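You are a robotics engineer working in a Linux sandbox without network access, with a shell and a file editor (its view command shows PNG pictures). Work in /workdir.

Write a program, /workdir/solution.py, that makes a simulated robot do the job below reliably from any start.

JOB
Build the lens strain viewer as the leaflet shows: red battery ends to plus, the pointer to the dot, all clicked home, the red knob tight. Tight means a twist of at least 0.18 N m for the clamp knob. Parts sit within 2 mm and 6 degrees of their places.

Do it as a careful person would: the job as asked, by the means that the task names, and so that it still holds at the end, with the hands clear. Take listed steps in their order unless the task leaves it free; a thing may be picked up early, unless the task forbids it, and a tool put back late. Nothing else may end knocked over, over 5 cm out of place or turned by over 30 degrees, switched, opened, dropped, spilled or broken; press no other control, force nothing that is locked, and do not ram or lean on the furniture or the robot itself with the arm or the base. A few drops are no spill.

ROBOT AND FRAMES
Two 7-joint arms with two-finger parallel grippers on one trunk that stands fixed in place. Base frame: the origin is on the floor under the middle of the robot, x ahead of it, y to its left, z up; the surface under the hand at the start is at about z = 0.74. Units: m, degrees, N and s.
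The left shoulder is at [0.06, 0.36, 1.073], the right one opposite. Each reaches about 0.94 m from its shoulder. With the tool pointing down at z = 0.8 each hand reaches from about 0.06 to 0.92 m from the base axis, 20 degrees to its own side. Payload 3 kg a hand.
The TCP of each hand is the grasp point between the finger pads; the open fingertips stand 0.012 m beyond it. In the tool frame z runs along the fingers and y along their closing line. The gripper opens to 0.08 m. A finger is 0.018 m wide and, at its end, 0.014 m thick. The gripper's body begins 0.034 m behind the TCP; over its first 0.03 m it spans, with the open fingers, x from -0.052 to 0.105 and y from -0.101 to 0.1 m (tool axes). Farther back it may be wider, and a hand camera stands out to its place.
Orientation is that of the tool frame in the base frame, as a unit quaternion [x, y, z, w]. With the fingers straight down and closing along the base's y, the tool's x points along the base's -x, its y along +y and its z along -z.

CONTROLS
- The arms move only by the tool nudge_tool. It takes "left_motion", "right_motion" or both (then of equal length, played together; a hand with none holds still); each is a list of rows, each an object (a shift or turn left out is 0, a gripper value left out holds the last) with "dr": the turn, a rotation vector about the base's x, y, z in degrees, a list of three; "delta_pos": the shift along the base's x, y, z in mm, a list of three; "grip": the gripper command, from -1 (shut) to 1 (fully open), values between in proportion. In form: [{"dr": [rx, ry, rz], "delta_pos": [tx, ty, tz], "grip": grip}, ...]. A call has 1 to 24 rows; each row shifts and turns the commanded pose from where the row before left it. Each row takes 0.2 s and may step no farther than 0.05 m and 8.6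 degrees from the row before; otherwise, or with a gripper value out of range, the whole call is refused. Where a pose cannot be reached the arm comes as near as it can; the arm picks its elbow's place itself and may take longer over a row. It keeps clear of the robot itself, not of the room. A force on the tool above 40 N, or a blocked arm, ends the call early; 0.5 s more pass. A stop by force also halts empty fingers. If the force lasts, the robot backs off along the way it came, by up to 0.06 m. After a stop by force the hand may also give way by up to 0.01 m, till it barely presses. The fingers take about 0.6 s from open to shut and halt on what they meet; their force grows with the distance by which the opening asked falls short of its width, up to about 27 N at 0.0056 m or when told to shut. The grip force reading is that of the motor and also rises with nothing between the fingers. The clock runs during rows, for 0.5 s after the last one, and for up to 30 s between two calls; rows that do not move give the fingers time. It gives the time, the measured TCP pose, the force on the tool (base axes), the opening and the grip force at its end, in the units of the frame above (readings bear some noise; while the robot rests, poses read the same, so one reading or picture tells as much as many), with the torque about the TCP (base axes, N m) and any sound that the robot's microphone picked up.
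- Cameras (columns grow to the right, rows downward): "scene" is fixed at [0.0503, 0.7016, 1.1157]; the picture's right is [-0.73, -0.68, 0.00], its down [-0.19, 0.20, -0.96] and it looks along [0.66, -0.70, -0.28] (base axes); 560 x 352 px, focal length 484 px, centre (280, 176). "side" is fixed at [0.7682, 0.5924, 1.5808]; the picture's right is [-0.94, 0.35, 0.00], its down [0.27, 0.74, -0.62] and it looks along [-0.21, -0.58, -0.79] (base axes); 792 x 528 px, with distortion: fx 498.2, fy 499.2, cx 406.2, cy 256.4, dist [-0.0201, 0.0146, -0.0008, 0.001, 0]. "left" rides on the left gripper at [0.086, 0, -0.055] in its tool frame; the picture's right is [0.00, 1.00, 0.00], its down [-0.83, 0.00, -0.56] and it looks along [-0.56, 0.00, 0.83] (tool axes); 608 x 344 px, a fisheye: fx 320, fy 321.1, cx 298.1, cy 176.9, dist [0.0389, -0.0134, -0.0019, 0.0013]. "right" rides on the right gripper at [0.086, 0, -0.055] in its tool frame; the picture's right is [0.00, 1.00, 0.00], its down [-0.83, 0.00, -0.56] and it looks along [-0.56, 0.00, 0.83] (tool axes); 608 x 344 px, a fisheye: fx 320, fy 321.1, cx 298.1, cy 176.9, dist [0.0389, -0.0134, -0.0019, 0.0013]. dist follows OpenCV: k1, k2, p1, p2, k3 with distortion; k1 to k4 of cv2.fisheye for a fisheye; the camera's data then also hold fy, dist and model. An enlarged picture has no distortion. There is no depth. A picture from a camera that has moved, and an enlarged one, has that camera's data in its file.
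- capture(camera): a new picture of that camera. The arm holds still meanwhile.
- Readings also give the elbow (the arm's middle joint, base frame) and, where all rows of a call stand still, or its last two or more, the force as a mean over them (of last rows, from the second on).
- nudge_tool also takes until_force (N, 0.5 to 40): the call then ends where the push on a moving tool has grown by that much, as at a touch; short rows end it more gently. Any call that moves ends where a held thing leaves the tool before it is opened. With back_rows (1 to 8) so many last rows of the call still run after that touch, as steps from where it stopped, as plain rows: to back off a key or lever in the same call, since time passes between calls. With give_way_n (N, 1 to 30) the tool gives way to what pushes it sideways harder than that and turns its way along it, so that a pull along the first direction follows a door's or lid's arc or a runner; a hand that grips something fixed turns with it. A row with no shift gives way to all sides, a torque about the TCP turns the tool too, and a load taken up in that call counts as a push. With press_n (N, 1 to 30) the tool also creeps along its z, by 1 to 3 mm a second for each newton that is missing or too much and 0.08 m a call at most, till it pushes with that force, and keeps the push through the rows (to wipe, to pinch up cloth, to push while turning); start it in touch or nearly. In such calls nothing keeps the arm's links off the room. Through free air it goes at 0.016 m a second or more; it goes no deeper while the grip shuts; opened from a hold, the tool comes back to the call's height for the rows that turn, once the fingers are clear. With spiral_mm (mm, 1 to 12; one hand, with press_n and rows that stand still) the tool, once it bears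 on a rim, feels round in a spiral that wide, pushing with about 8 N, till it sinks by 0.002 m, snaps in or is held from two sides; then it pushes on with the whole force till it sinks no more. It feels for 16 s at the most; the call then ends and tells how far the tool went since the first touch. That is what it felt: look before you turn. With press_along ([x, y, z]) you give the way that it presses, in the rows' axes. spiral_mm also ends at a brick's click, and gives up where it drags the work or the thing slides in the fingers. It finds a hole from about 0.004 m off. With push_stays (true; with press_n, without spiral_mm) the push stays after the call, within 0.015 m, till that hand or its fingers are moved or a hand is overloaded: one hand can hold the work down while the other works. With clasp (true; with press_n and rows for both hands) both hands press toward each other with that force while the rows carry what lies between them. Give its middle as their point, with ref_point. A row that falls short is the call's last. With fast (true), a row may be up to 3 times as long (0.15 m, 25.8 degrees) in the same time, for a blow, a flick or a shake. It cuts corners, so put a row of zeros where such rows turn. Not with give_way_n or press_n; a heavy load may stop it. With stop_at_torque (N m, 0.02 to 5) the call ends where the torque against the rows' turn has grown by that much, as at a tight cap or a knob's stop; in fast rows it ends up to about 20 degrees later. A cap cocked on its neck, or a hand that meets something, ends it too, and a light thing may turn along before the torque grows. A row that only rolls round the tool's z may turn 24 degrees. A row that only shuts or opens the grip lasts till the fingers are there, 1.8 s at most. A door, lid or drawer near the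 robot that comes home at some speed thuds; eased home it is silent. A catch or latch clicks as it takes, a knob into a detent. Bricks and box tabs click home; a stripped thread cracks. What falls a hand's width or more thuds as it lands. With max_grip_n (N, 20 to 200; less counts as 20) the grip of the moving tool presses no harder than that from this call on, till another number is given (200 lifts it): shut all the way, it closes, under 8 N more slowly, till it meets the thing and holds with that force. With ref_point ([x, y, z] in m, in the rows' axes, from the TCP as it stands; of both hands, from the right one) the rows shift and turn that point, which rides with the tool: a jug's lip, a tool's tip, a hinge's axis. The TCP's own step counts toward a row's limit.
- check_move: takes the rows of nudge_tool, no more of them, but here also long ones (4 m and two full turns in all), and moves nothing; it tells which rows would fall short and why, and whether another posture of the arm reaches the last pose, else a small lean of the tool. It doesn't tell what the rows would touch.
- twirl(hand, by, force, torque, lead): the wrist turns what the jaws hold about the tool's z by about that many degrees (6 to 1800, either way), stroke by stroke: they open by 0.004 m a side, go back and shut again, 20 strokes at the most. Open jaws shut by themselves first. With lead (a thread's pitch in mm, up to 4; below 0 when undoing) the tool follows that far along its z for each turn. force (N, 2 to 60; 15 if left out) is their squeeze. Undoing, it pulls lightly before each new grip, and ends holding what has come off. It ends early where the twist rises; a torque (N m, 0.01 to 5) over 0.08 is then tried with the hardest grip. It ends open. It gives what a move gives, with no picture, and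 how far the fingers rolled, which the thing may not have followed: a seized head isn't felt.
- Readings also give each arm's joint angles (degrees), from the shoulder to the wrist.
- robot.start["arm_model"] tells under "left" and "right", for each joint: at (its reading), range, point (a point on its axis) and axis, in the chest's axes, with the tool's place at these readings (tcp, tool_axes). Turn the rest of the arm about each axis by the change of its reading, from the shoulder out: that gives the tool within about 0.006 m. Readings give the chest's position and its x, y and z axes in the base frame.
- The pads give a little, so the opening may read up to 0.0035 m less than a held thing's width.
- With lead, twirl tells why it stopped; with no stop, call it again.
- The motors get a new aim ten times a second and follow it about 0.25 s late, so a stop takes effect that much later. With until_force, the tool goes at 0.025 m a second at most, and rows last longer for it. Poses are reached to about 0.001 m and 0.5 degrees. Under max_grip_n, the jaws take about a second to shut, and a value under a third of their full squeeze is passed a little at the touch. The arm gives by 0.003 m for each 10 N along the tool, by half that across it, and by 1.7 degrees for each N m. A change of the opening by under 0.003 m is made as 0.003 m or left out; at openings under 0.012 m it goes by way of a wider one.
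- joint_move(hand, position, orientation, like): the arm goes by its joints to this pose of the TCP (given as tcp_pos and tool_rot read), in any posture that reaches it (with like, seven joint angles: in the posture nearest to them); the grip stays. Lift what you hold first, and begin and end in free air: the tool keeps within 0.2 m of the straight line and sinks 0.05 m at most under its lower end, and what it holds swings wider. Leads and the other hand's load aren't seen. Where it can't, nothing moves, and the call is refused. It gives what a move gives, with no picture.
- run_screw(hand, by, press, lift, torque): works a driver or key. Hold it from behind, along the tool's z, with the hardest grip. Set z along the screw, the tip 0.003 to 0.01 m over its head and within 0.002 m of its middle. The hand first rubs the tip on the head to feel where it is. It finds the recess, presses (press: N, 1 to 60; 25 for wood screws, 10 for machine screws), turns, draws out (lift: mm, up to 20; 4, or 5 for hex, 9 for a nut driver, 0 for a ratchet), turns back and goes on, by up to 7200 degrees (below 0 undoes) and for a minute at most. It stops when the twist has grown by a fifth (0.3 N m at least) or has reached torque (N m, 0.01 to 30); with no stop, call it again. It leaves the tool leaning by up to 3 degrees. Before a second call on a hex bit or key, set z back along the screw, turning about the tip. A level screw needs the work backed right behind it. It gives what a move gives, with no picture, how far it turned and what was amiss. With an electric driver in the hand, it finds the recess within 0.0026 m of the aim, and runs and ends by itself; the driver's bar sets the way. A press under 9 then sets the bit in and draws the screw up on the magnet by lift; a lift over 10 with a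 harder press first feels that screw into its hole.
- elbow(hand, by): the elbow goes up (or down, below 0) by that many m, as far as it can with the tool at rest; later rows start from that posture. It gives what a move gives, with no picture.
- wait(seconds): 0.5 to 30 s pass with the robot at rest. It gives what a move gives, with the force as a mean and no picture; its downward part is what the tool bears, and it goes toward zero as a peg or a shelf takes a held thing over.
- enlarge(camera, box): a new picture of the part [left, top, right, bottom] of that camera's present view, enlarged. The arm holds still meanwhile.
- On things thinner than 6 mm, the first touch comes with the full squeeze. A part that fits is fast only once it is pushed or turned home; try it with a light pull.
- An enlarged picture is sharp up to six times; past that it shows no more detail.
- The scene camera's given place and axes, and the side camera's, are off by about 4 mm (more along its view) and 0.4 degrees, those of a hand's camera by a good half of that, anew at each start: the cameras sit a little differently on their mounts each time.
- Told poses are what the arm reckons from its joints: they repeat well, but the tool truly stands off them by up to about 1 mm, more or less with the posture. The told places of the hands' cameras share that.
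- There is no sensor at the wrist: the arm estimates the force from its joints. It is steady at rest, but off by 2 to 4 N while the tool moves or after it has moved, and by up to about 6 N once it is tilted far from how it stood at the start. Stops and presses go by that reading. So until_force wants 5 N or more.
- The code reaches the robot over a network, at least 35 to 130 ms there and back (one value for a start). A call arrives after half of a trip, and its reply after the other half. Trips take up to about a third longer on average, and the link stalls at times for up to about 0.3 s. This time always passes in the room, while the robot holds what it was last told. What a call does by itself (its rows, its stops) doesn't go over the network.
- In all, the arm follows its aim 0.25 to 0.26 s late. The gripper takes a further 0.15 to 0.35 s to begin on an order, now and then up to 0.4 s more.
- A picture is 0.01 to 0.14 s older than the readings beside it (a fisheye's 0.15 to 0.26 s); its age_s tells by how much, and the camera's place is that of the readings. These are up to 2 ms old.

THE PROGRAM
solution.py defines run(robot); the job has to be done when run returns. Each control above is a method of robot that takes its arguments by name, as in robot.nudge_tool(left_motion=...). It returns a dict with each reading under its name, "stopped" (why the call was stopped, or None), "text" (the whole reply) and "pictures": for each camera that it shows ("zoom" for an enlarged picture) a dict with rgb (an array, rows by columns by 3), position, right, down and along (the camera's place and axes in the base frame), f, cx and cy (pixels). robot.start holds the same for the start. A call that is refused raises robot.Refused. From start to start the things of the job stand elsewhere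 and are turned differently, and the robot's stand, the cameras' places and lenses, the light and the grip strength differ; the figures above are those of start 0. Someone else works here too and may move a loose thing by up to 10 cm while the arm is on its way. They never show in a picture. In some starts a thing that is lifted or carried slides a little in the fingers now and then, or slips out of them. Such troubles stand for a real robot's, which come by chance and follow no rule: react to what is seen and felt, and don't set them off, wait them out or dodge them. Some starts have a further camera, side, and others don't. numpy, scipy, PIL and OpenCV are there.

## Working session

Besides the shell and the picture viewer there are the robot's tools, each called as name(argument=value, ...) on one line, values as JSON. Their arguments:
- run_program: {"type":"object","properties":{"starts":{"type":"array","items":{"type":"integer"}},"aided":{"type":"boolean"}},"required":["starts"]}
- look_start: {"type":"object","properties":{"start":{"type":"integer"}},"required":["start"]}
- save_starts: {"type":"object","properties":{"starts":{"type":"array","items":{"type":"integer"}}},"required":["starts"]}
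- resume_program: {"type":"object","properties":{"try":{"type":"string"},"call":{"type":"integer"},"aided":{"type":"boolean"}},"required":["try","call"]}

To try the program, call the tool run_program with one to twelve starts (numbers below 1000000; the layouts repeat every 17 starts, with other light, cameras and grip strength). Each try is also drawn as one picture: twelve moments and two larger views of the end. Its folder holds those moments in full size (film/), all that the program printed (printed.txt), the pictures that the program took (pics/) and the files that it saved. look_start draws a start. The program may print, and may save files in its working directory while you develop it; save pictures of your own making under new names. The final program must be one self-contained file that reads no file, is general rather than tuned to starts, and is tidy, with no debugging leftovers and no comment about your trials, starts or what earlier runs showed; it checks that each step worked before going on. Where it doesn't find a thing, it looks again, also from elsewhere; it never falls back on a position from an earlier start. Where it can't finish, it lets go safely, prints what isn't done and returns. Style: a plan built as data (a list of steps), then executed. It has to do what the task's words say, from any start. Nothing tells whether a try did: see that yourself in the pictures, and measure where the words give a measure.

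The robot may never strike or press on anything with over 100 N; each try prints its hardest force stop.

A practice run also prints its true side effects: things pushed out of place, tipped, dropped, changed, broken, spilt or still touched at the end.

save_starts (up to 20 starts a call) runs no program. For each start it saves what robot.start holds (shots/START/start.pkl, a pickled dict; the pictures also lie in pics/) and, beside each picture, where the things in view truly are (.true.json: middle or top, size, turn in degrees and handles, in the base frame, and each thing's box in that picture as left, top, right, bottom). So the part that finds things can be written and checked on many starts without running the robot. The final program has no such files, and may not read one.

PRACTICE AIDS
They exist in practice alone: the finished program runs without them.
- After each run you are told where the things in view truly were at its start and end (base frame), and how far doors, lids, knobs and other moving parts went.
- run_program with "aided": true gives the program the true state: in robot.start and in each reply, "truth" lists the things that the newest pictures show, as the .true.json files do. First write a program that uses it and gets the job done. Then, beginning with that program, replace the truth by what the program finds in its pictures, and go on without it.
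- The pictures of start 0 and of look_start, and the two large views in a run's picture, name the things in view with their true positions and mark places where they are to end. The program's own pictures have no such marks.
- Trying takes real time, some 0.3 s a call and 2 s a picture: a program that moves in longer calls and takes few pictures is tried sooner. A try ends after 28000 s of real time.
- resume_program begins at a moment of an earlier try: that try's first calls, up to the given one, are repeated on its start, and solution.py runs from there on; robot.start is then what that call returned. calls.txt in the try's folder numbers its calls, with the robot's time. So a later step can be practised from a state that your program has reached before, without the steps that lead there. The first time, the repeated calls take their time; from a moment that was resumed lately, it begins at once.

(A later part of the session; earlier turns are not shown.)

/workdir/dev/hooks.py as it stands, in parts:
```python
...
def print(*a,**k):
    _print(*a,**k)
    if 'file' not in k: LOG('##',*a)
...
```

```bash
cd /workdir && cat src/a_geom.py src/b_models.py src/c_hand.py
```

```text
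"""Builds the lens strain viewer with two arms and their hand cameras.

Lengths are in mm and angles in degrees. A pose is a 4 x 4 matrix in the base frame.
"""
from collections import namedtuple
from dataclasses import dataclass
from itertools import islice, product

import cv2
import numpy as np
from scipy.optimize import least_squares
from scipy.spatial import KDTree
from scipy.spatial.transform import Rotation
from scipy.stats import theilslopes

X, Y, Z = np.eye(3)


# ---------------------------------------------------------------- poses

def unit(v):
    v = np.asarray(v, float)
    return v / (np.linalg.norm(v, axis=-1, keepdims=True) + 1e-12)


def pose(place=(0, 0, 0), axes=None):
    T = np.eye(4)
    T[:3, 3] = place
    if axes is not None:
        T[:3, :3] = axes
    return T


def shift(x=0.0, y=0.0, z=0.0):
    return pose((x, y, z))


def turn(axis, degrees):
    return pose(axes=Rotation.from_rotvec(unit(axis) * np.radians(degrees)).as_matrix())


def twist(v):
    """The pose for a shift v[:3] and a rotation vector v[3:6] in degrees."""
    return pose(v[:3], Rotation.from_rotvec(v[3:6], degrees=True).as_matrix())


def untwist(T):
    return np.r_[T[:3, 3], Rotation.from_matrix(T[:3, :3]).as_rotvec(degrees=True)]


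def inverse(T):
    return pose(-T[:3, :3].T @ T[:3, 3], T[:3, :3].T)


def apply(T, points):
    return np.asarray(points, float) @ T[:3, :3].T + T[:3, 3]


def frame(place, z, x=X):
    """The pose with the given z axis whose x axis lies nearest to x."""
    z = unit(z)
    x = np.asarray(x, float) - z * (z @ x)
    x = unit(x if np.linalg.norm(x) > 1e-6 else np.cross(z, Y if abs(z[1]) < 0.9 else X))
    return pose(place, np.c_[x, np.cross(z, x), z])


def angle(a, b):
    return np.degrees(np.arccos(np.clip(unit(a) @ unit(b), -1, 1)))


def heading(v):
    return np.degrees(np.arctan2(v[1], v[0]))


def wrap(degrees, period=360):
    return (degrees + period / 2) % period - period / 2


def apart(A, B):
    """The distance and the angle between two poses."""
    d = untwist(inverse(A) @ B)
    return np.linalg.norm(d[:3]), np.linalg.norm(d[3:])


def close_to(A, B, distance, tilt):
    """Whether two poses have their origins and their z axes that close together."""
    return np.linalg.norm(A[:3, 3] - B[:3, 3]) < distance and angle(A[:3, 2], B[:3, 2]) < tilt


def blend(A, B, share):
    """The pose that share of the way from A to B."""
    axes = twist(untwist(inverse(A) @ B) * share)[:3, :3]
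    return pose(A[:3, 3] + share * (B[:3, 3] - A[:3, 3]), A[:3, :3] @ axes)


# ---------------------------------------------------------------- shapes

class Solid:
    """A profile of (radius, z) points swept round an axis, or round a rectangle with the half sides `core`.

    The profile runs from the underside outward and up. `lines` numbers the points whose rings show
    as edges from any side; other rings count only where they bound the outline.
    """
    RIM = 16.0

    def __init__(self, profile, core=(0, 0), at=None, lines=(), outline=True, colour=None):
        self.profile, self.core = np.array(profile, float), np.array(core, float)
        self.at = np.eye(4) if at is None else at
        self.lines, self.outline, self.colour = lines, outline, colour
        self.back = inverse(self.at)
        self.grid = max(0.2, np.ptp(self.profile, axis=0).max() / 300)
        filled = self.profile.copy()
        filled[filled[:, 0] == 0, 0] = -self.core.min() - self.RIM - 1
        self.low = np.array([-self.core.min() - 1, filled[:, 1].min() - self.RIM])
        self.high = filled.max(0) + self.RIM
        inside = np.zeros(np.ceil((self.high - self.low) / self.grid).astype(int)[::-1] + 1, np.uint8)
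        cv2.fillPoly(inside, [np.round((filled - self.low) / self.grid).astype(np.int32)], 1)
        depth = cv2.distanceTransform(inside, cv2.DIST_L2, cv2.DIST_MASK_PRECISE)
        away = cv2.distanceTransform(1 - inside, cv2.DIST_L2, cv2.DIST_MASK_PRECISE)
        self.table = (away - np.maximum(depth - 1, 0)) * self.grid

    def distance(self, points):
        p = apply(self.back, points)
        u, v = np.abs(p[..., 0]) - self.core[0], np.abs(p[..., 1]) - self.core[1]
        r = np.hypot(np.maximum(u, 0), np.maximum(v, 0)) + np.minimum(np.maximum(u, v), 0)
        r0, z0 = np.minimum(r, self.high[0]), np.clip(p[..., 2], self.low[1], self.high[1])
        near = self.table[((z0 - self.low[1]) / self.grid + 0.5).astype(int),
                          ((r0 - self.low[0]) / self.grid + 0.5).astype(int)]
        return near + np.hypot(r - r0, p[..., 2] - z0)

    def ring(self, r, z, step):
        """Points round the solid at a profile point, with their outward directions."""
        count = 4 * max(1, int(round(np.pi * r / 2 / step)))
        a = (np.arange(count) + 0.5) * 2 * np.pi / count
        out = np.c_[np.cos(a), np.sin(a)]
        base, outs = [np.sign(out) * self.core], [out]
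        for k in (0, 1):
            n = int(round(2 * self.core[k] / step))
            along = ((np.arange(n) + 0.5) / max(n, 1) * 2 - 1) * self.core[k]
            for side in (-1, 1):
                base.append(np.outer(along, np.eye(2)[k]) + side * self.core[1 - k] * np.eye(2)[1 - k])
                outs.append(np.tile(side * np.eye(2)[1 - k], (n, 1)))
        out = np.concatenate(outs)
        return np.c_[np.concatenate(base) + r * out, np.full(len(out), z)], np.c_[out, np.zeros(len(out))]

    def surface(self, step):
        points = [self.profile[-1:]]
        for a, b in zip(self.profile[:-1], self.profile[1:]):
            points.append(np.linspace(a, b, int(np.ceil(np.linalg.norm(b - a) / step)), endpoint=False))
        return apply(self.at, np.concatenate([self.ring(r, z, step)[0] for r, z in np.concatenate(points)]))

    def pieces(self):
        """Point sets whose convex hulls together cover the solid."""
        rising = [(a, b) for a, b in zip(self.profile[:-1], self.profile[1:]) if b[1] - a[1] > 0.5]
        a = (np.arange(20) + 0.5) * np.pi / 10
        out = np.c_[np.cos(a), np.sin(a)]
        rings = [[np.c_[np.sign(out) * self.core + r * out, np.full(20, z)] for r, z in ends] for ends in rising]
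        return [apply(self.at, np.concatenate(pair)) for pair in rings]

    def edges(self, eye, step):
        """Points and directions of the edges that would show to an eye if nothing were in the way."""
        eye = apply(self.back, eye)
        run = np.diff(self.profile, axis=0)
        normal = unit(np.c_[run[:, 1], -run[:, 0]])
        points, ways = [np.zeros((0, 3))], [np.zeros((0, 3))]
        for k, (r, z) in enumerate(self.profile[1:-1], 1):
            convex = run[k - 1, 0] * run[k, 1] > run[k - 1, 1] * run[k, 0]
            if k not in self.lines and not (convex and self.outline):
                continue
            p, out = self.ring(r, z, step)
            front = [((eye - p) * (n[0] * out + n[1] * Z)).sum(1) > 0 for n in normal[k - 1:k + 1]]
            keep = front[0] | front[1] if k in self.lines else front[0] != front[1]
            points.append(p[keep])
            ways.append(np.cross(Z, out[keep]))
        corners = {(a * self.core[0], b * self.core[1]) for a in (-1, 1) for b in (-1, 1)}
        for (r, z), d, n in zip(self.profile, run, normal):
            count = int(np.linalg.norm(d) / step + 0.3)
            if n[0] < 0.2 or count == 0 or not self.outline:
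                continue
            for corner in map(np.array, corners):
                e = eye[:2] - corner
                cosine = (r - n[1] * (eye[2] - z) / n[0]) / (np.linalg.norm(e) + 1e-9)
                for side in (-1, 1) if abs(cosine) < 1 else ():
                    a = np.arctan2(e[1], e[0]) + side * np.arccos(cosine)
                    out = np.array([np.cos(a), np.sin(a)])
                    if (out * corner >= 0).all():
                        way = np.r_[d[0] * out, d[1]]
                        points.append(np.r_[corner + r * out, z] + np.outer((np.arange(count) + 0.5) / count, way))
                        ways.append(np.tile(unit(way), (count, 1)))
        return apply(self.at, np.concatenate(points)), np.concatenate(ways) @ self.at[:3, :3].T


def block(half_x, half_y, low, high, at=None, round_by=0.2, **more):
    return Solid([(0, low), (round_by, low), (round_by, high), (0, high)],
                 (half_x - round_by, half_y - round_by), at, **more)


class Shape:
    """Solids, less the hollows `cuts`, with the closed outlines `marks` drawn on them."""

    def __init__(self, solids, cuts=(), marks=(), step=1.5):
        self.solids, self.cuts, self.step = solids, cuts, step
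        self.points = np.concatenate([s.surface(2 * step) for s in solids])
        self.middle = (self.points.min(0) + self.points.max(0)) / 2
        self.reach = np.linalg.norm(self.points - self.middle, axis=1).max()
        self.pieces = [(s.colour, piece) for s in solids for piece in s.pieces()]
        points, ways = [np.zeros((0, 3))], [np.zeros((0, 3))]
        for corners in marks:
            for a, b in zip(corners, np.roll(corners, -1, 0)):
                count = max(1, int(np.linalg.norm(b - a) / min(step, 1.5)))
                points.append(a + np.outer((np.arange(count) + 0.5) / count, b - a))
                ways.append(np.tile(unit(b - a), (count, 1)))
        self.marks = np.concatenate(points), np.concatenate(ways)

    def distance(self, points):
        d = np.min([s.distance(points) for s in self.solids], 0)
        for cut in self.cuts:
            d = np.maximum(d, -cut.distance(points))
        return d

    def edges(self, eye):
        found = [s.edges(eye, self.step) for s in self.solids] + [self.marks]
        return np.concatenate([f[0] for f in found]), np.concatenate([f[1] for f in found])


def clearance(points, bodies, limit=50.0):
    """How far each point is from the nearest of the (shape, pose) bodies, up to the limit."""
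    d = np.full(points.shape[:-1], float(limit))
    for shape, T in bodies:
        near = ((points - apply(T, shape.middle)) ** 2).sum(-1) < (shape.reach + limit) ** 2
        if near.any():
            d[near] = np.minimum(d[near], shape.distance(apply(inverse(T), points[near])))
    return d


def in_sight(points, eye, bodies, margin=-0.25):
    """Which points no body hides from the eye."""
    steps = np.r_[0.6, 1.2, 2, 3, 4.5, np.arange(6, 36, 2.0), np.arange(36, 180, 5.0)]
    steps = steps[steps < np.linalg.norm(eye - points, axis=1).min(initial=999) - 40]
    rays = points[:, None] + steps[:, None] * unit(eye - points)[:, None]
    return clearance(rays, bodies, 5).min(1, initial=5) > margin


def mark(corners, x, y, z):
    return np.c_[np.array(corners, float), np.zeros(len(corners))] + (x, y, z)


def bar(half_x, half_y):
    return [(-half_x, -half_y), (half_x, -half_y), (half_x, half_y), (-half_x, half_y)]


def cross(arm, half):
    quarter = np.array([(arm, -half), (arm, half), (half, half)])
    return np.concatenate([quarter @ turn(Z, a)[:2, :2].T for a in (0, 90, 180, 270)])


def disc(radius):
    a = np.linspace(0, 2 * np.pi, 16, endpoint=False)
    return radius * np.c_[np.cos(a), np.sin(a)]


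# ---------------------------------------------------------------- what stands on the table

TABLE_HEIGHT = 740.0


def housing_shape():
    """The housing, with its origin in the middle of the top face."""
    body = Solid([(0, -38), (7, -38), (8.4, -34.7), (8.4, -1.3), (7.1, 0), (0, 0)], (60.6, 81.6), colour="white")
    socket = Solid([(0, 0), (19.1, 0), (19.1, 6.7), (18.1, 7.7), (0, 7.7)], at=shift(31), lines=(1,), colour="dark")
    shaft = block(2.25, 3, 0, 8.8, shift(33, -66), outline=False)
    clips = [block(10.3, half, -23, top, shift(-37, y), outline=False, colour="dark")
             for y, half, top in ((0, 3, -5), (-47.5, 3, -9), (-9.5, 3, -9), (9.5, 3, -9), (47.5, 3, -9))]
    marks = [mark(disc(2), 14, -66, 0), mark(bar(6.15, 6.15), 31, 68, -1.3), mark(bar(24.9, 54.2), -37, 0, -1.3)]
    for x, z in ((-3, 0), (-19.5, -22.9), (-54.5, -22.9)):
        marks += [mark(cross(4.5, 0.8), x, y, z) for y in (-45.15, 12.2)]
        marks += [mark(bar(0.8, 3.5), x, y, z) for y in (45.15, -12.2)]
    cuts = [block(25.2, 54.5, -23, 20, shift(-37)), block(6.4, 6.4, -20, 20, shift(31, 68))]
    return Shape([body, socket, shaft, *clips], cuts, marks, step=2.5)


def board_shape(fixtures):
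    """A parts board, with its origin in the middle of the top face."""
    blocks = [block(dx, dy, 0, top, shift(x, y)) for x, y, dx, dy, top in fixtures]
    return Shape([block(125, 125, -12, 0), *blocks], step=4)


HOUSING = housing_shape()
OVER_BAY = Shape([block(28, 59, 0, 4, shift(-37))], step=8)
CRADLES = [(-92.2 + x, y, dx, 2.9, top) for y in (-13.8, 24.1, 61.2, 99.1)
           for x, dx, top in ((-9.2, 1.8, 12.6), (0, 9, 4.4), (9.2, 1.8, 12.6))]
LEFT_BOARD = board_shape([(70, -80, 16, 16, 18), (76, 4.5, 26.5, 4, 7), (76, 89.2, 16, 4, 7), *CRADLES])
RIGHT_BOARD = board_shape([(-85, 85, 10, 14, 8), (74.7, 82.5, 2.4, 2.4, 8)])
LEAFLET = Shape([block(3, 214, -3, 300, shift(2) @ turn(Y, 27), colour="any"),
                 block(60, 205, 0, 130, shift(134), colour="any")], step=8)


# ---------------------------------------------------------------- the parts, with z up as they sit when built in

def lathe(colour, *profile, **more):
    return Solid(profile, colour=colour, **more)


def pane(radius, low, high):
    """A glass or a filter, in which any colour may show."""
    return lathe("any", (0, low), (radius, low), (radius, high), (0, high), outline=False)


BATTERY = Shape([lathe("blue", (0, -25.25), (6.75, -25.25), (7.25, -24.75), (7.25, 10.5), (0, 10.5), lines=(3,)),
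                 lathe("red", (0, 10.5), (7.25, 10.5), (7.25, 23), (6.75, 23.5), (0, 23.5)),
                 lathe(None, (0, 23.5), (2.3, 23.5), (2.3, 25.25), (0, 25.25), outline=False)], step=1)
COVER = Shape([block(59, 28, 3.3, 6.3, round_by=3, colour="dark"),
               Solid([(0, 0), (0.3, 0), (1.8, 1.5), (1.8, 3.3), (0, 3.3)], (52.7, 23.1), colour="dark"),
               block(17.3, 4.1, 6.3, 17.3, round_by=1.5, colour="dark")], step=2)
DIMMER = Shape([lathe("dark", (0, 0), (11.2, 0), (12, 0.8), (12, 15), (11, 16), (0, 16))], step=1)
LAMP = Shape([lathe("green", (0, 0), (12.5, 0), (13, 0.5), (13, 11.9), (11.7, 13.2), (0, 13.2)),
              lathe("yellow", (0, 13.2), (7, 13.2), (6.2, 14.5), (0, 14.5), lines=(1,))], step=1)
PINS = Shape([lathe(None, (0, -7.8), (0.6, -7.8), (1.4, -6.3), (1.4, 0), (0, 0), at=shift(y=y)) for y in (-6, 6)],
             step=0.6)
CUP = Shape([lathe("white", (0, 24), (19.7, 24), (19.7, 1.2), (20.9, 0), (23, 0), (23, 26.6), (21.6, 28), (0, 28))],
            step=1.3)
TEAL = Shape([lathe("teal", (0, 7.5), (18, 7.5), (19, 9), (23.6, 9), (23.6, 1), (24.6, 0), (27.5, 0), (27.5, 12.5),
                    (18.8, 12.5), (18.8, 10.8), (0, 10.8), lines=(2, 9)), pane(18.8, 9, 10.8)], step=1.5)
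COLUMN = Shape([block(6, 6, 0, 15.7, colour="white"), block(8, 8, 15.7, 90.6, colour="white"),
                block(12, 12, 90.6, 96.2, colour="white"), block(5, 5, 96.2, 119, colour="white"),
                lathe(None, (0, 119), (2.85, 119), (2.85, 134), (1.9, 135), (0, 135))], step=1.5)
ARM = Shape([lathe("dark", (21.5, 5), (21.5, 0), (27.8, 0), (27.8, 10.2), (21.5, 10.2), (21.5, 5), at=shift(68)),
             block(13.5, 12.6, 0, 23.6, round_by=4.7, colour="dark"),
             block(18, 12.5, 0, 10.2, shift(26), colour="dark")],
            [block(5.3, 5.3, -5, 30)], [mark(bar(5.3, 5.3), 0, 0, 23.6)], step=2)
CLAMP = Shape([lathe("red", (3.3, 5), (3.3, 0), (8.8, 0), (8.8, 5.1), (13.7, 5.1), (13.7, 15.2), (3.3, 15.2), (3.3, 5),
                     lines=(1, 6))], step=1)
YELLOW = Shape([lathe("yellow", (0, 2.8), (17.9, 2.8), (17.9, 0), (19.5, 0), (21.1, 1.6), (21.1, 8), (26, 8), (26, 19),
                      (19, 19), (17.9, 17.9), (17.9, 6), (0, 6)), pane(17.9, 2.8, 6)], step=1.5)
EYEPIECE = Shape([lathe("dark", (0, 11), (13.9, 11), (13.9, 0), (16.3, 0), (17.4, 1.1), (17.4, 7), (21, 7), (21, 18.6),
                        (24, 28), (21, 28), (17, 18.8), (14, 18.8), (14, 16), (0, 16), lines=(1, 12)),
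                  pane(13.9, 11, 16)], step=1.3)


# ---------------------------------------------------------------- the hand, in its tool frame

LENS = frame((86, 0, -55), (-0.5624, 0, 0.8269), Y)
FINGER = Shape([block(9, 7.25, -6, 12, shift(y=7.25), round_by=1),
                block(10, 4, -11, 11, shift(0, 16, -14) @ turn(X, 30)),
                block(11, 7.5, -35, -22, shift(y=18.5))])
PALM = Shape([block(20, 104, -158, -34, round_by=5),
              block(13, 18, -82, -43, shift(-40)),
              block(13, 15, -25, 1, LENS @ turn(Z, 90)),
              block(32, 6, -6, 6, shift(52, 0, -82) @ turn(Y, -22)),
              Solid([(0, -290), (46, -290), (46, -105), (0, -105)])], step=4)


def fingers(tool, gap):
    return [(FINGER, tool @ turn(Z, a) @ shift(y=gap / 2)) for a in (0, 180)]


def finger_points(gap):
    one = FINGER.points + gap / 2 * Y
    return np.r_[one, one * (1, -1, 1)]


def upright(place, yaw=0.0, pitch=0.0):
    """A tool pose with the fingers down; a pitch above 0 raises the camera's side."""
    return shift(*place) @ turn(Z, yaw) @ turn(Y, 180 + pitch)


def looking_at(point, distance, yaw, pitch):
    """The tool pose that puts a point on the camera's axis."""
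    return upright(point - apply(upright((0, 0, 0), yaw, pitch) @ LENS, (0, 0, distance)), yaw, pitch)
```

```bash
cd /workdir && cat src/d_vision.py
```

```text
# ---------------------------------------------------------------- pictures

class View:
    """An enlarged picture, which has no distortion, with the pose of its camera."""

    def __init__(self, picture):
        u, _, vt = np.linalg.svd(np.c_[picture["right"], picture["down"], picture["along"]])
        self.T = pose(np.array(picture["position"]) * 1000, u @ vt)
        self.rgb = np.asarray(picture["rgb"])
        self.f, self.centre = picture["f"], np.array([picture["cx"], picture["cy"]]) - 0.5
        self.blurred, self.maps = {}, None
        self.tool, self.hand, self.cast = None, [], None

    @property
    def eye(self):
        return self.T[:3, 3]

    def project(self, points):
        p = (np.asarray(points, float) - self.eye) @ self.T[:3, :3]
        return self.centre + self.f * p[..., :2] / np.maximum(p[..., 2:], 1.0)

    def rays(self, pixels):
        p = (np.asarray(pixels, float) - self.centre) / self.f
        return unit(np.concatenate([p, np.ones_like(p[..., :1])], -1) @ self.T[:3, :3].T)

    def on_level(self, pixels, z):
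        ray = self.rays(pixels)
        return self.eye + ray * (z - self.eye[2]) / np.minimum(ray[..., 2:], -0.05)

    def scale(self, points):
        """Pixels per mm at these points."""
        return self.f / np.maximum((np.asarray(points, float) - self.eye) @ self.T[:3, 2], 1.0)

    def holds(self, pixels, margin=3):
        return ((pixels > margin) & (pixels < np.array(self.rgb.shape[1::-1]) - 1 - margin)).all(-1)

    def sample(self, pixels, blur=1.0):
        """Log colours at a two-dimensional array of pixels."""
        level = max(0, int(round(2 * np.log2(blur / 0.7))))
        if level not in self.blurred:
            smooth = cv2.GaussianBlur(self.rgb.astype(np.float32), (0, 0), 0.7 * 2 ** (level / 2))
            self.blurred[level] = np.log(smooth + 25)
        pixels = pixels.astype(np.float32)
        return cv2.remap(self.blurred[level], pixels[..., 0], pixels[..., 1], cv2.INTER_LINEAR,
                         borderMode=cv2.BORDER_REPLICATE)

    def colours(self):
        if self.maps is None:
            self.maps = colour_maps(self.rgb, self.cast)
            hidden = cv2.dilate(self.cover(self.hand), np.ones((21, 21), np.uint8))
            self.maps["seen"] = 1 - hidden.astype(np.float32)
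        return self.maps

    def cover(self, bodies, colours=None):
        """The pixels on which the bodies, or their pieces of these colours, fall."""
        mask = np.zeros(self.rgb.shape[:2], np.uint8)
        for shape, T in bodies:
            for colour, piece in shape.pieces:
                points = apply(T, piece)
                points = points[(points - self.eye) @ self.T[:3, 2] > 10]
                if len(points) and (colours is None or colour in colours):
                    cv2.fillConvexPoly(mask, cv2.convexHull(self.project(points).round().astype(np.int32)), 1)
        return mask

    def read(self, picture, points):
        """A map's values where a two-dimensional array of points falls; 0 outside the picture."""
        pixels = self.project(points).astype(np.float32)
        return cv2.remap(picture, pixels[..., 0], pixels[..., 1], cv2.INTER_LINEAR)


def ramp(value, none, full):
    return np.clip((value - none) / (full - none), 0, 1)


def tints(rgb):
    """Red over green, blue over green and brightness, as logarithms."""
    r, g, b = cv2.split(np.log(cv2.GaussianBlur(rgb.astype(np.float32), (0, 0), 1) + 4))
    return r - g, b - g, (r + g + b) / 3


def table_tint(rgb):
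    """How a camera renders the green table, from a picture that shows much of it."""
    tint = np.stack(tints(rgb)[:2], -1).reshape(-1, 2)
    tint = tint[(tint[:, 0] < 0.07) & (tint[:, 1] < 0.02) & (tint.sum(1) < -0.08)]
    for reach in (0.15, 0.06, 0.03):
        tint = tint[np.linalg.norm(tint - np.median(tint, 0), axis=1) < reach]
    return np.median(tint, 0)


def colour_maps(rgb, cast):
    """For each colour of the job, how well each pixel agrees with it, from 0 to 1."""
    red, blue, light = tints(rgb)
    red, blue = red - cast[0], blue - cast[1]
    glare = ramp(light, 5.35, 5.45)
    table = ramp(np.hypot(red - 0.01, blue + 0.01), 0.11, 0.06) * (1 - glare)
    wood = ramp(red - blue, 0.26, 0.36) * ramp(np.abs(red + 0.7 * blue - 0.13), 0.2, 0.12) * ramp(blue, -0.65, -0.5)
    sums = [cv2.GaussianBlur(cv2.resize(m, None, fx=0.125, fy=0.125, interpolation=cv2.INTER_AREA), (0, 0), 9)
            for m in (table * light + wood * (light - 0.25), table + wood)]
    ground = (sums[0] + 0.05 * (sums[0].sum() + 5) / (sums[1].sum() + 1)) / (sums[1] + 0.05)
    light = light - cv2.resize(ground, light.shape[::-1])
    grey = ramp(red, -0.12, -0.04) * ramp(blue, 0.36, 0.26) * ramp(red + blue, 0, 0.08)
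    grey = (1 - table) * ramp(red - blue, 0.36, 0.26) * np.maximum(grey, glare)
    black = ramp(light + 0.3 * table, -0.35, -0.65) * ramp(np.hypot(red - 0.2, blue + 0.05), 0.42, 0.32)
    pale = np.maximum(ramp(light - 2.5 * (blue - red + 0.1), -0.15, 0.1), glare)
    return {"table": table * (1 - black), "wood": wood * ramp(light, -0.5, -0.2), "grey": grey,
            "white": grey * pale, "dark": np.maximum(black, grey * (1 - pale)),
            "blue": ramp(blue, 0.25, 0.4) * ramp(blue - red, 0.2, 0.4),
            "red": ramp(red, 0.5, 0.7) * ramp(red + blue, 0.1, 0.35),
            "yellow": ramp(red + blue, -0.12, -0.25) * ramp(red, -0.02, 0.08) * ramp(blue, -0.25, -0.35),
            "green": ramp(red + blue, -0.15, -0.3) * ramp(red, 0.08, -0.02) * ramp(blue - 0.15 * red, -0.1, -0.18),
            "teal": ramp(red, -0.1, -0.25) * ramp(blue - 0.15 * red, -0.18, -0.1) * ramp(blue + 0.2 * red, 0.3, 0.2)}


def visible_edges(view, shape, T, others=()):
    """The points and directions, in the shape's frame, of the edges that the view should show."""
    points, ways = shape.edges(apply(inverse(T), view.eye))
    world = apply(T, points)
    keep = view.holds(view.project(world))
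    keep[keep] = in_sight(world[keep], view.eye, [(shape, T), *others])
    if view.hand:
        keep[keep] = in_sight(world[keep], view.eye, view.hand, 0.5)
    return points[keep], ways[keep]


def match_edges(view, T, points, ways, width):
    """Seeks each edge point within `width` mm across its edge.

    Gives the pixels found, the unit directions across the edges and a weight for each, 0 where none shows.
    """
    if len(points) == 0:
        return np.zeros((0, 2)), np.zeros((0, 2)), np.zeros(0)
    world = apply(T, points)
    pixels, scale = view.project(world), view.scale(world)
    along = unit(view.project(apply(T, points + 0.1 * ways)) - pixels)
    across = along[:, ::-1] * (1, -1)
    pitch = max(0.5, width * np.median(scale) / 10)
    count = int(np.ceil(max(width * np.median(scale), 1.5) / pitch)) + 2
    offsets = np.arange(-count, count + 1) * pitch
    line = pixels[:, None] + offsets[:, None] * across[:, None]
    spread = np.maximum(0.3 * scale, 1)[:, None, None] * along[:, None]
    colours = sum(view.sample(line + k * spread, 0.7 * pitch) for k in (-1, 0, 1)) / 3
    slope = np.linalg.norm(colours[:, 2:] - colours[:, :-2], axis=2) / (2 * pitch) * max(1.5, pitch)
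    before, middle, after = slope[:, :-2], slope[:, 1:-1], slope[:, 2:]
    peaks = np.where((middle >= before) & (middle > after), middle, 0)
    best = (np.sqrt(peaks) * np.exp(-0.5 * (offsets[2:-2] / offsets[-3]) ** 2)).argmax(1)
    a, b, c, strength = (m[np.arange(len(best)), best] for m in (before, middle, after, peaks))
    offset = offsets[2:-2][best] + pitch * np.clip(0.5 * (a - c) / np.minimum(a - 2 * b + c, -1e-6), -0.5, 0.5)
    return pixels + offset[:, None] * across, across, np.clip((strength - 0.02) / 0.06, 0, 1)


Match = namedtuple("Match", "T share surplus")  # the share of the expected edges found; their length less the missing


def fit(shape, start, views, widths=(3, 1.5, 0.8, 0.4), leeway=(20, 20, 20, 30, 30, 30), axes=None, others=(),
        riding=None):
    """Moves a shape from `start` onto its edges in the views.

    `leeway` tells how far the pose may be off, along and about `axes` (else the base's). With `riding`,
    one pose for each view, the shape's pose is meant relative to these.
    """
    axes = np.eye(3) if axes is None else axes[:3, :3]
    riding = riding or [np.eye(4)] * len(views)
    stiffness = 1 / np.array(leeway, float) ** 2
    state, share = np.zeros(6), 0.0

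    def placed(v):
        return pose(start[:3, 3] + axes @ v[:3], twist(np.r_[0, 0, 0, axes @ v[3:]])[:3, :3] @ start[:3, :3])

    grain = np.median([1 / view.scale(apply(base @ start, shape.middle)) for view, base in zip(views, riding)])
    for width in np.maximum(widths, 2.5 * grain):
        T = placed(state)
        edges = [visible_edges(view, shape, base @ T, others) for view, base in zip(views, riding)]
        if sum(len(points) for points, _ in edges) < 12:
            return Match(T, 0.0, 0.0)
        for _ in range(2):
            T = placed(state)
            found = [match_edges(view, base @ T, *e, width) for view, base, e in zip(views, riding, edges)]
            weight = np.concatenate([f[2] for f in found])

            def misses(v):
                parts = []
                for view, base, (points, _), (pixels, across, _) in zip(views, riding, edges, found):
                    world = apply(base @ placed(v), points)
                    parts.append(((view.project(world) - pixels) * across).sum(1) / view.scale(world))
                return np.concatenate(parts)

            miss = misses(state)
            slopes = np.stack([(misses(state + 0.01 * e) - miss) / 0.01 for e in np.eye(6)], 1)
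            step = np.zeros(6)
            for spread in (0.6, 0.4, 0.25, 0.25):
                w = weight / (1 + ((miss + slopes @ step) / (spread * width)) ** 2) ** 2 / max(width, 0.7) ** 2
                step = -np.linalg.solve(slopes.T @ (slopes * w[:, None]) + np.diag(stiffness),
                                        slopes.T @ (w * miss) + stiffness * state)
            state = state + step
            share = np.mean(np.minimum(2 * weight, 1) * (np.abs(miss + slopes @ step) < max(0.45, 0.35 * width)))
    return Match(placed(state), share, (2 * share - 1) * len(miss) * shape.step)


def fit_about(shape, start, views, reach, enough, *settings, **more):
    """Fits a shape whose parallel edges invite a false match: from starts all round, till the share is enough."""
    matches = []
    for x, y in sorted(product((0, -reach, reach), repeat=2), key=np.linalg.norm):
        matches.append(fit(shape, shift(x, y) @ start, views, *settings, **more))
        if matches[-1].share > enough:
            break
    return max(matches, key=lambda match: match.share)
```

```bash
cd /workdir && awk 'length>120' solution.py; python -c "import solution; print('ok')"; wc solution.py; grep -n -i -E "open\(|pickle|truth|debug|DEV" solution.py; cp solution.py dev/old/solution_048.py; ls pics | head -30; ls runs | head -30; ls dev | head -80; df -h /workdir | tail -1
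```

```text
ok
  2145  13584 107105 solution.py
a.png
a17.png
a21.png
b.png
leaf.png
m.png
m2.png
m3.png
002_start0
003_start0
004_start0
005_start0
006_start0
006_start13
007_start8
008_start8
009_start8
010_start2
011_start2
012_start17
012_start18
012_start19
012_start20
012_start21
012_start22
012_start23
012_start24
012_start25
013_start13
014_start13
015_start15
016_start15
017_start15
018_start15
019_start15
020_start15
021_start15
022_start15
arm0.py
ba.py
base.py
col.py
d1.py
dims.py
drop.py
drop2.py
ft.py
h.pkl
he.py
hfit.py
hfit2.py
hooks.py
kt.py
lib.py
mk.sh
mont.py
mv.py
old
pfit.py
pfit2.py
r.py
rig.py
sm.py
sub.py
t.py
t1.py
t2.py
t3.py
tc.py
ti.py
tools.py
ts.py
tune.py
tv.py
/dev/vda        252G  7.5G   74G  10% /
```

View /workdir/pics/leaf.png

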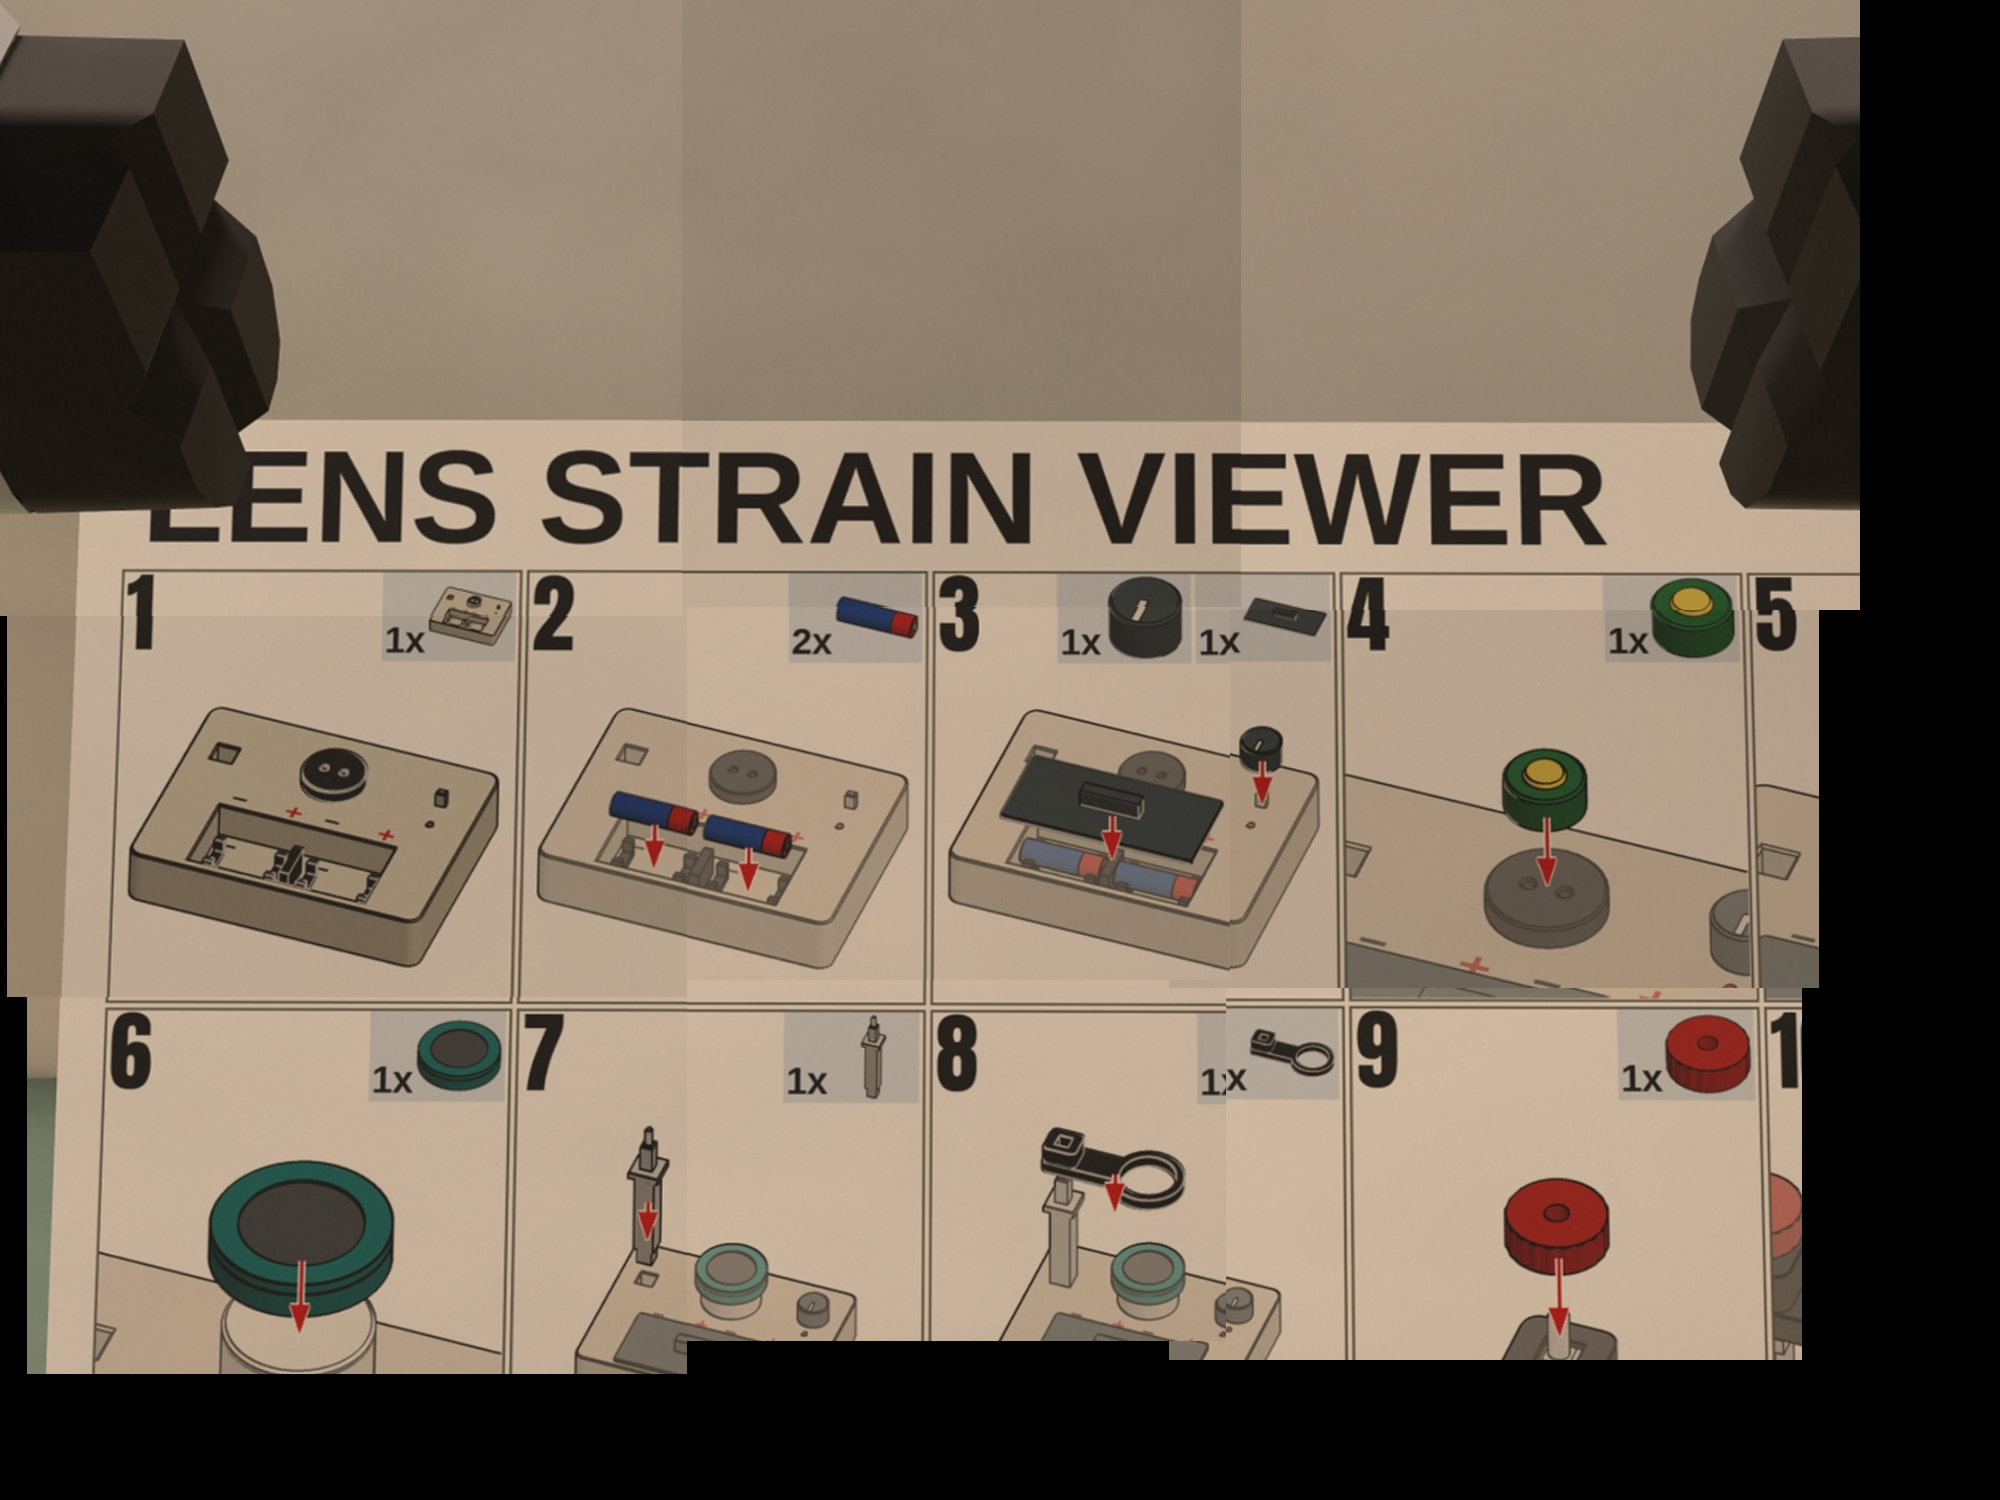

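```bash
cd /workdir; cmp solution.py dev/old/solution_048.py && echo same
```

```text
same
```

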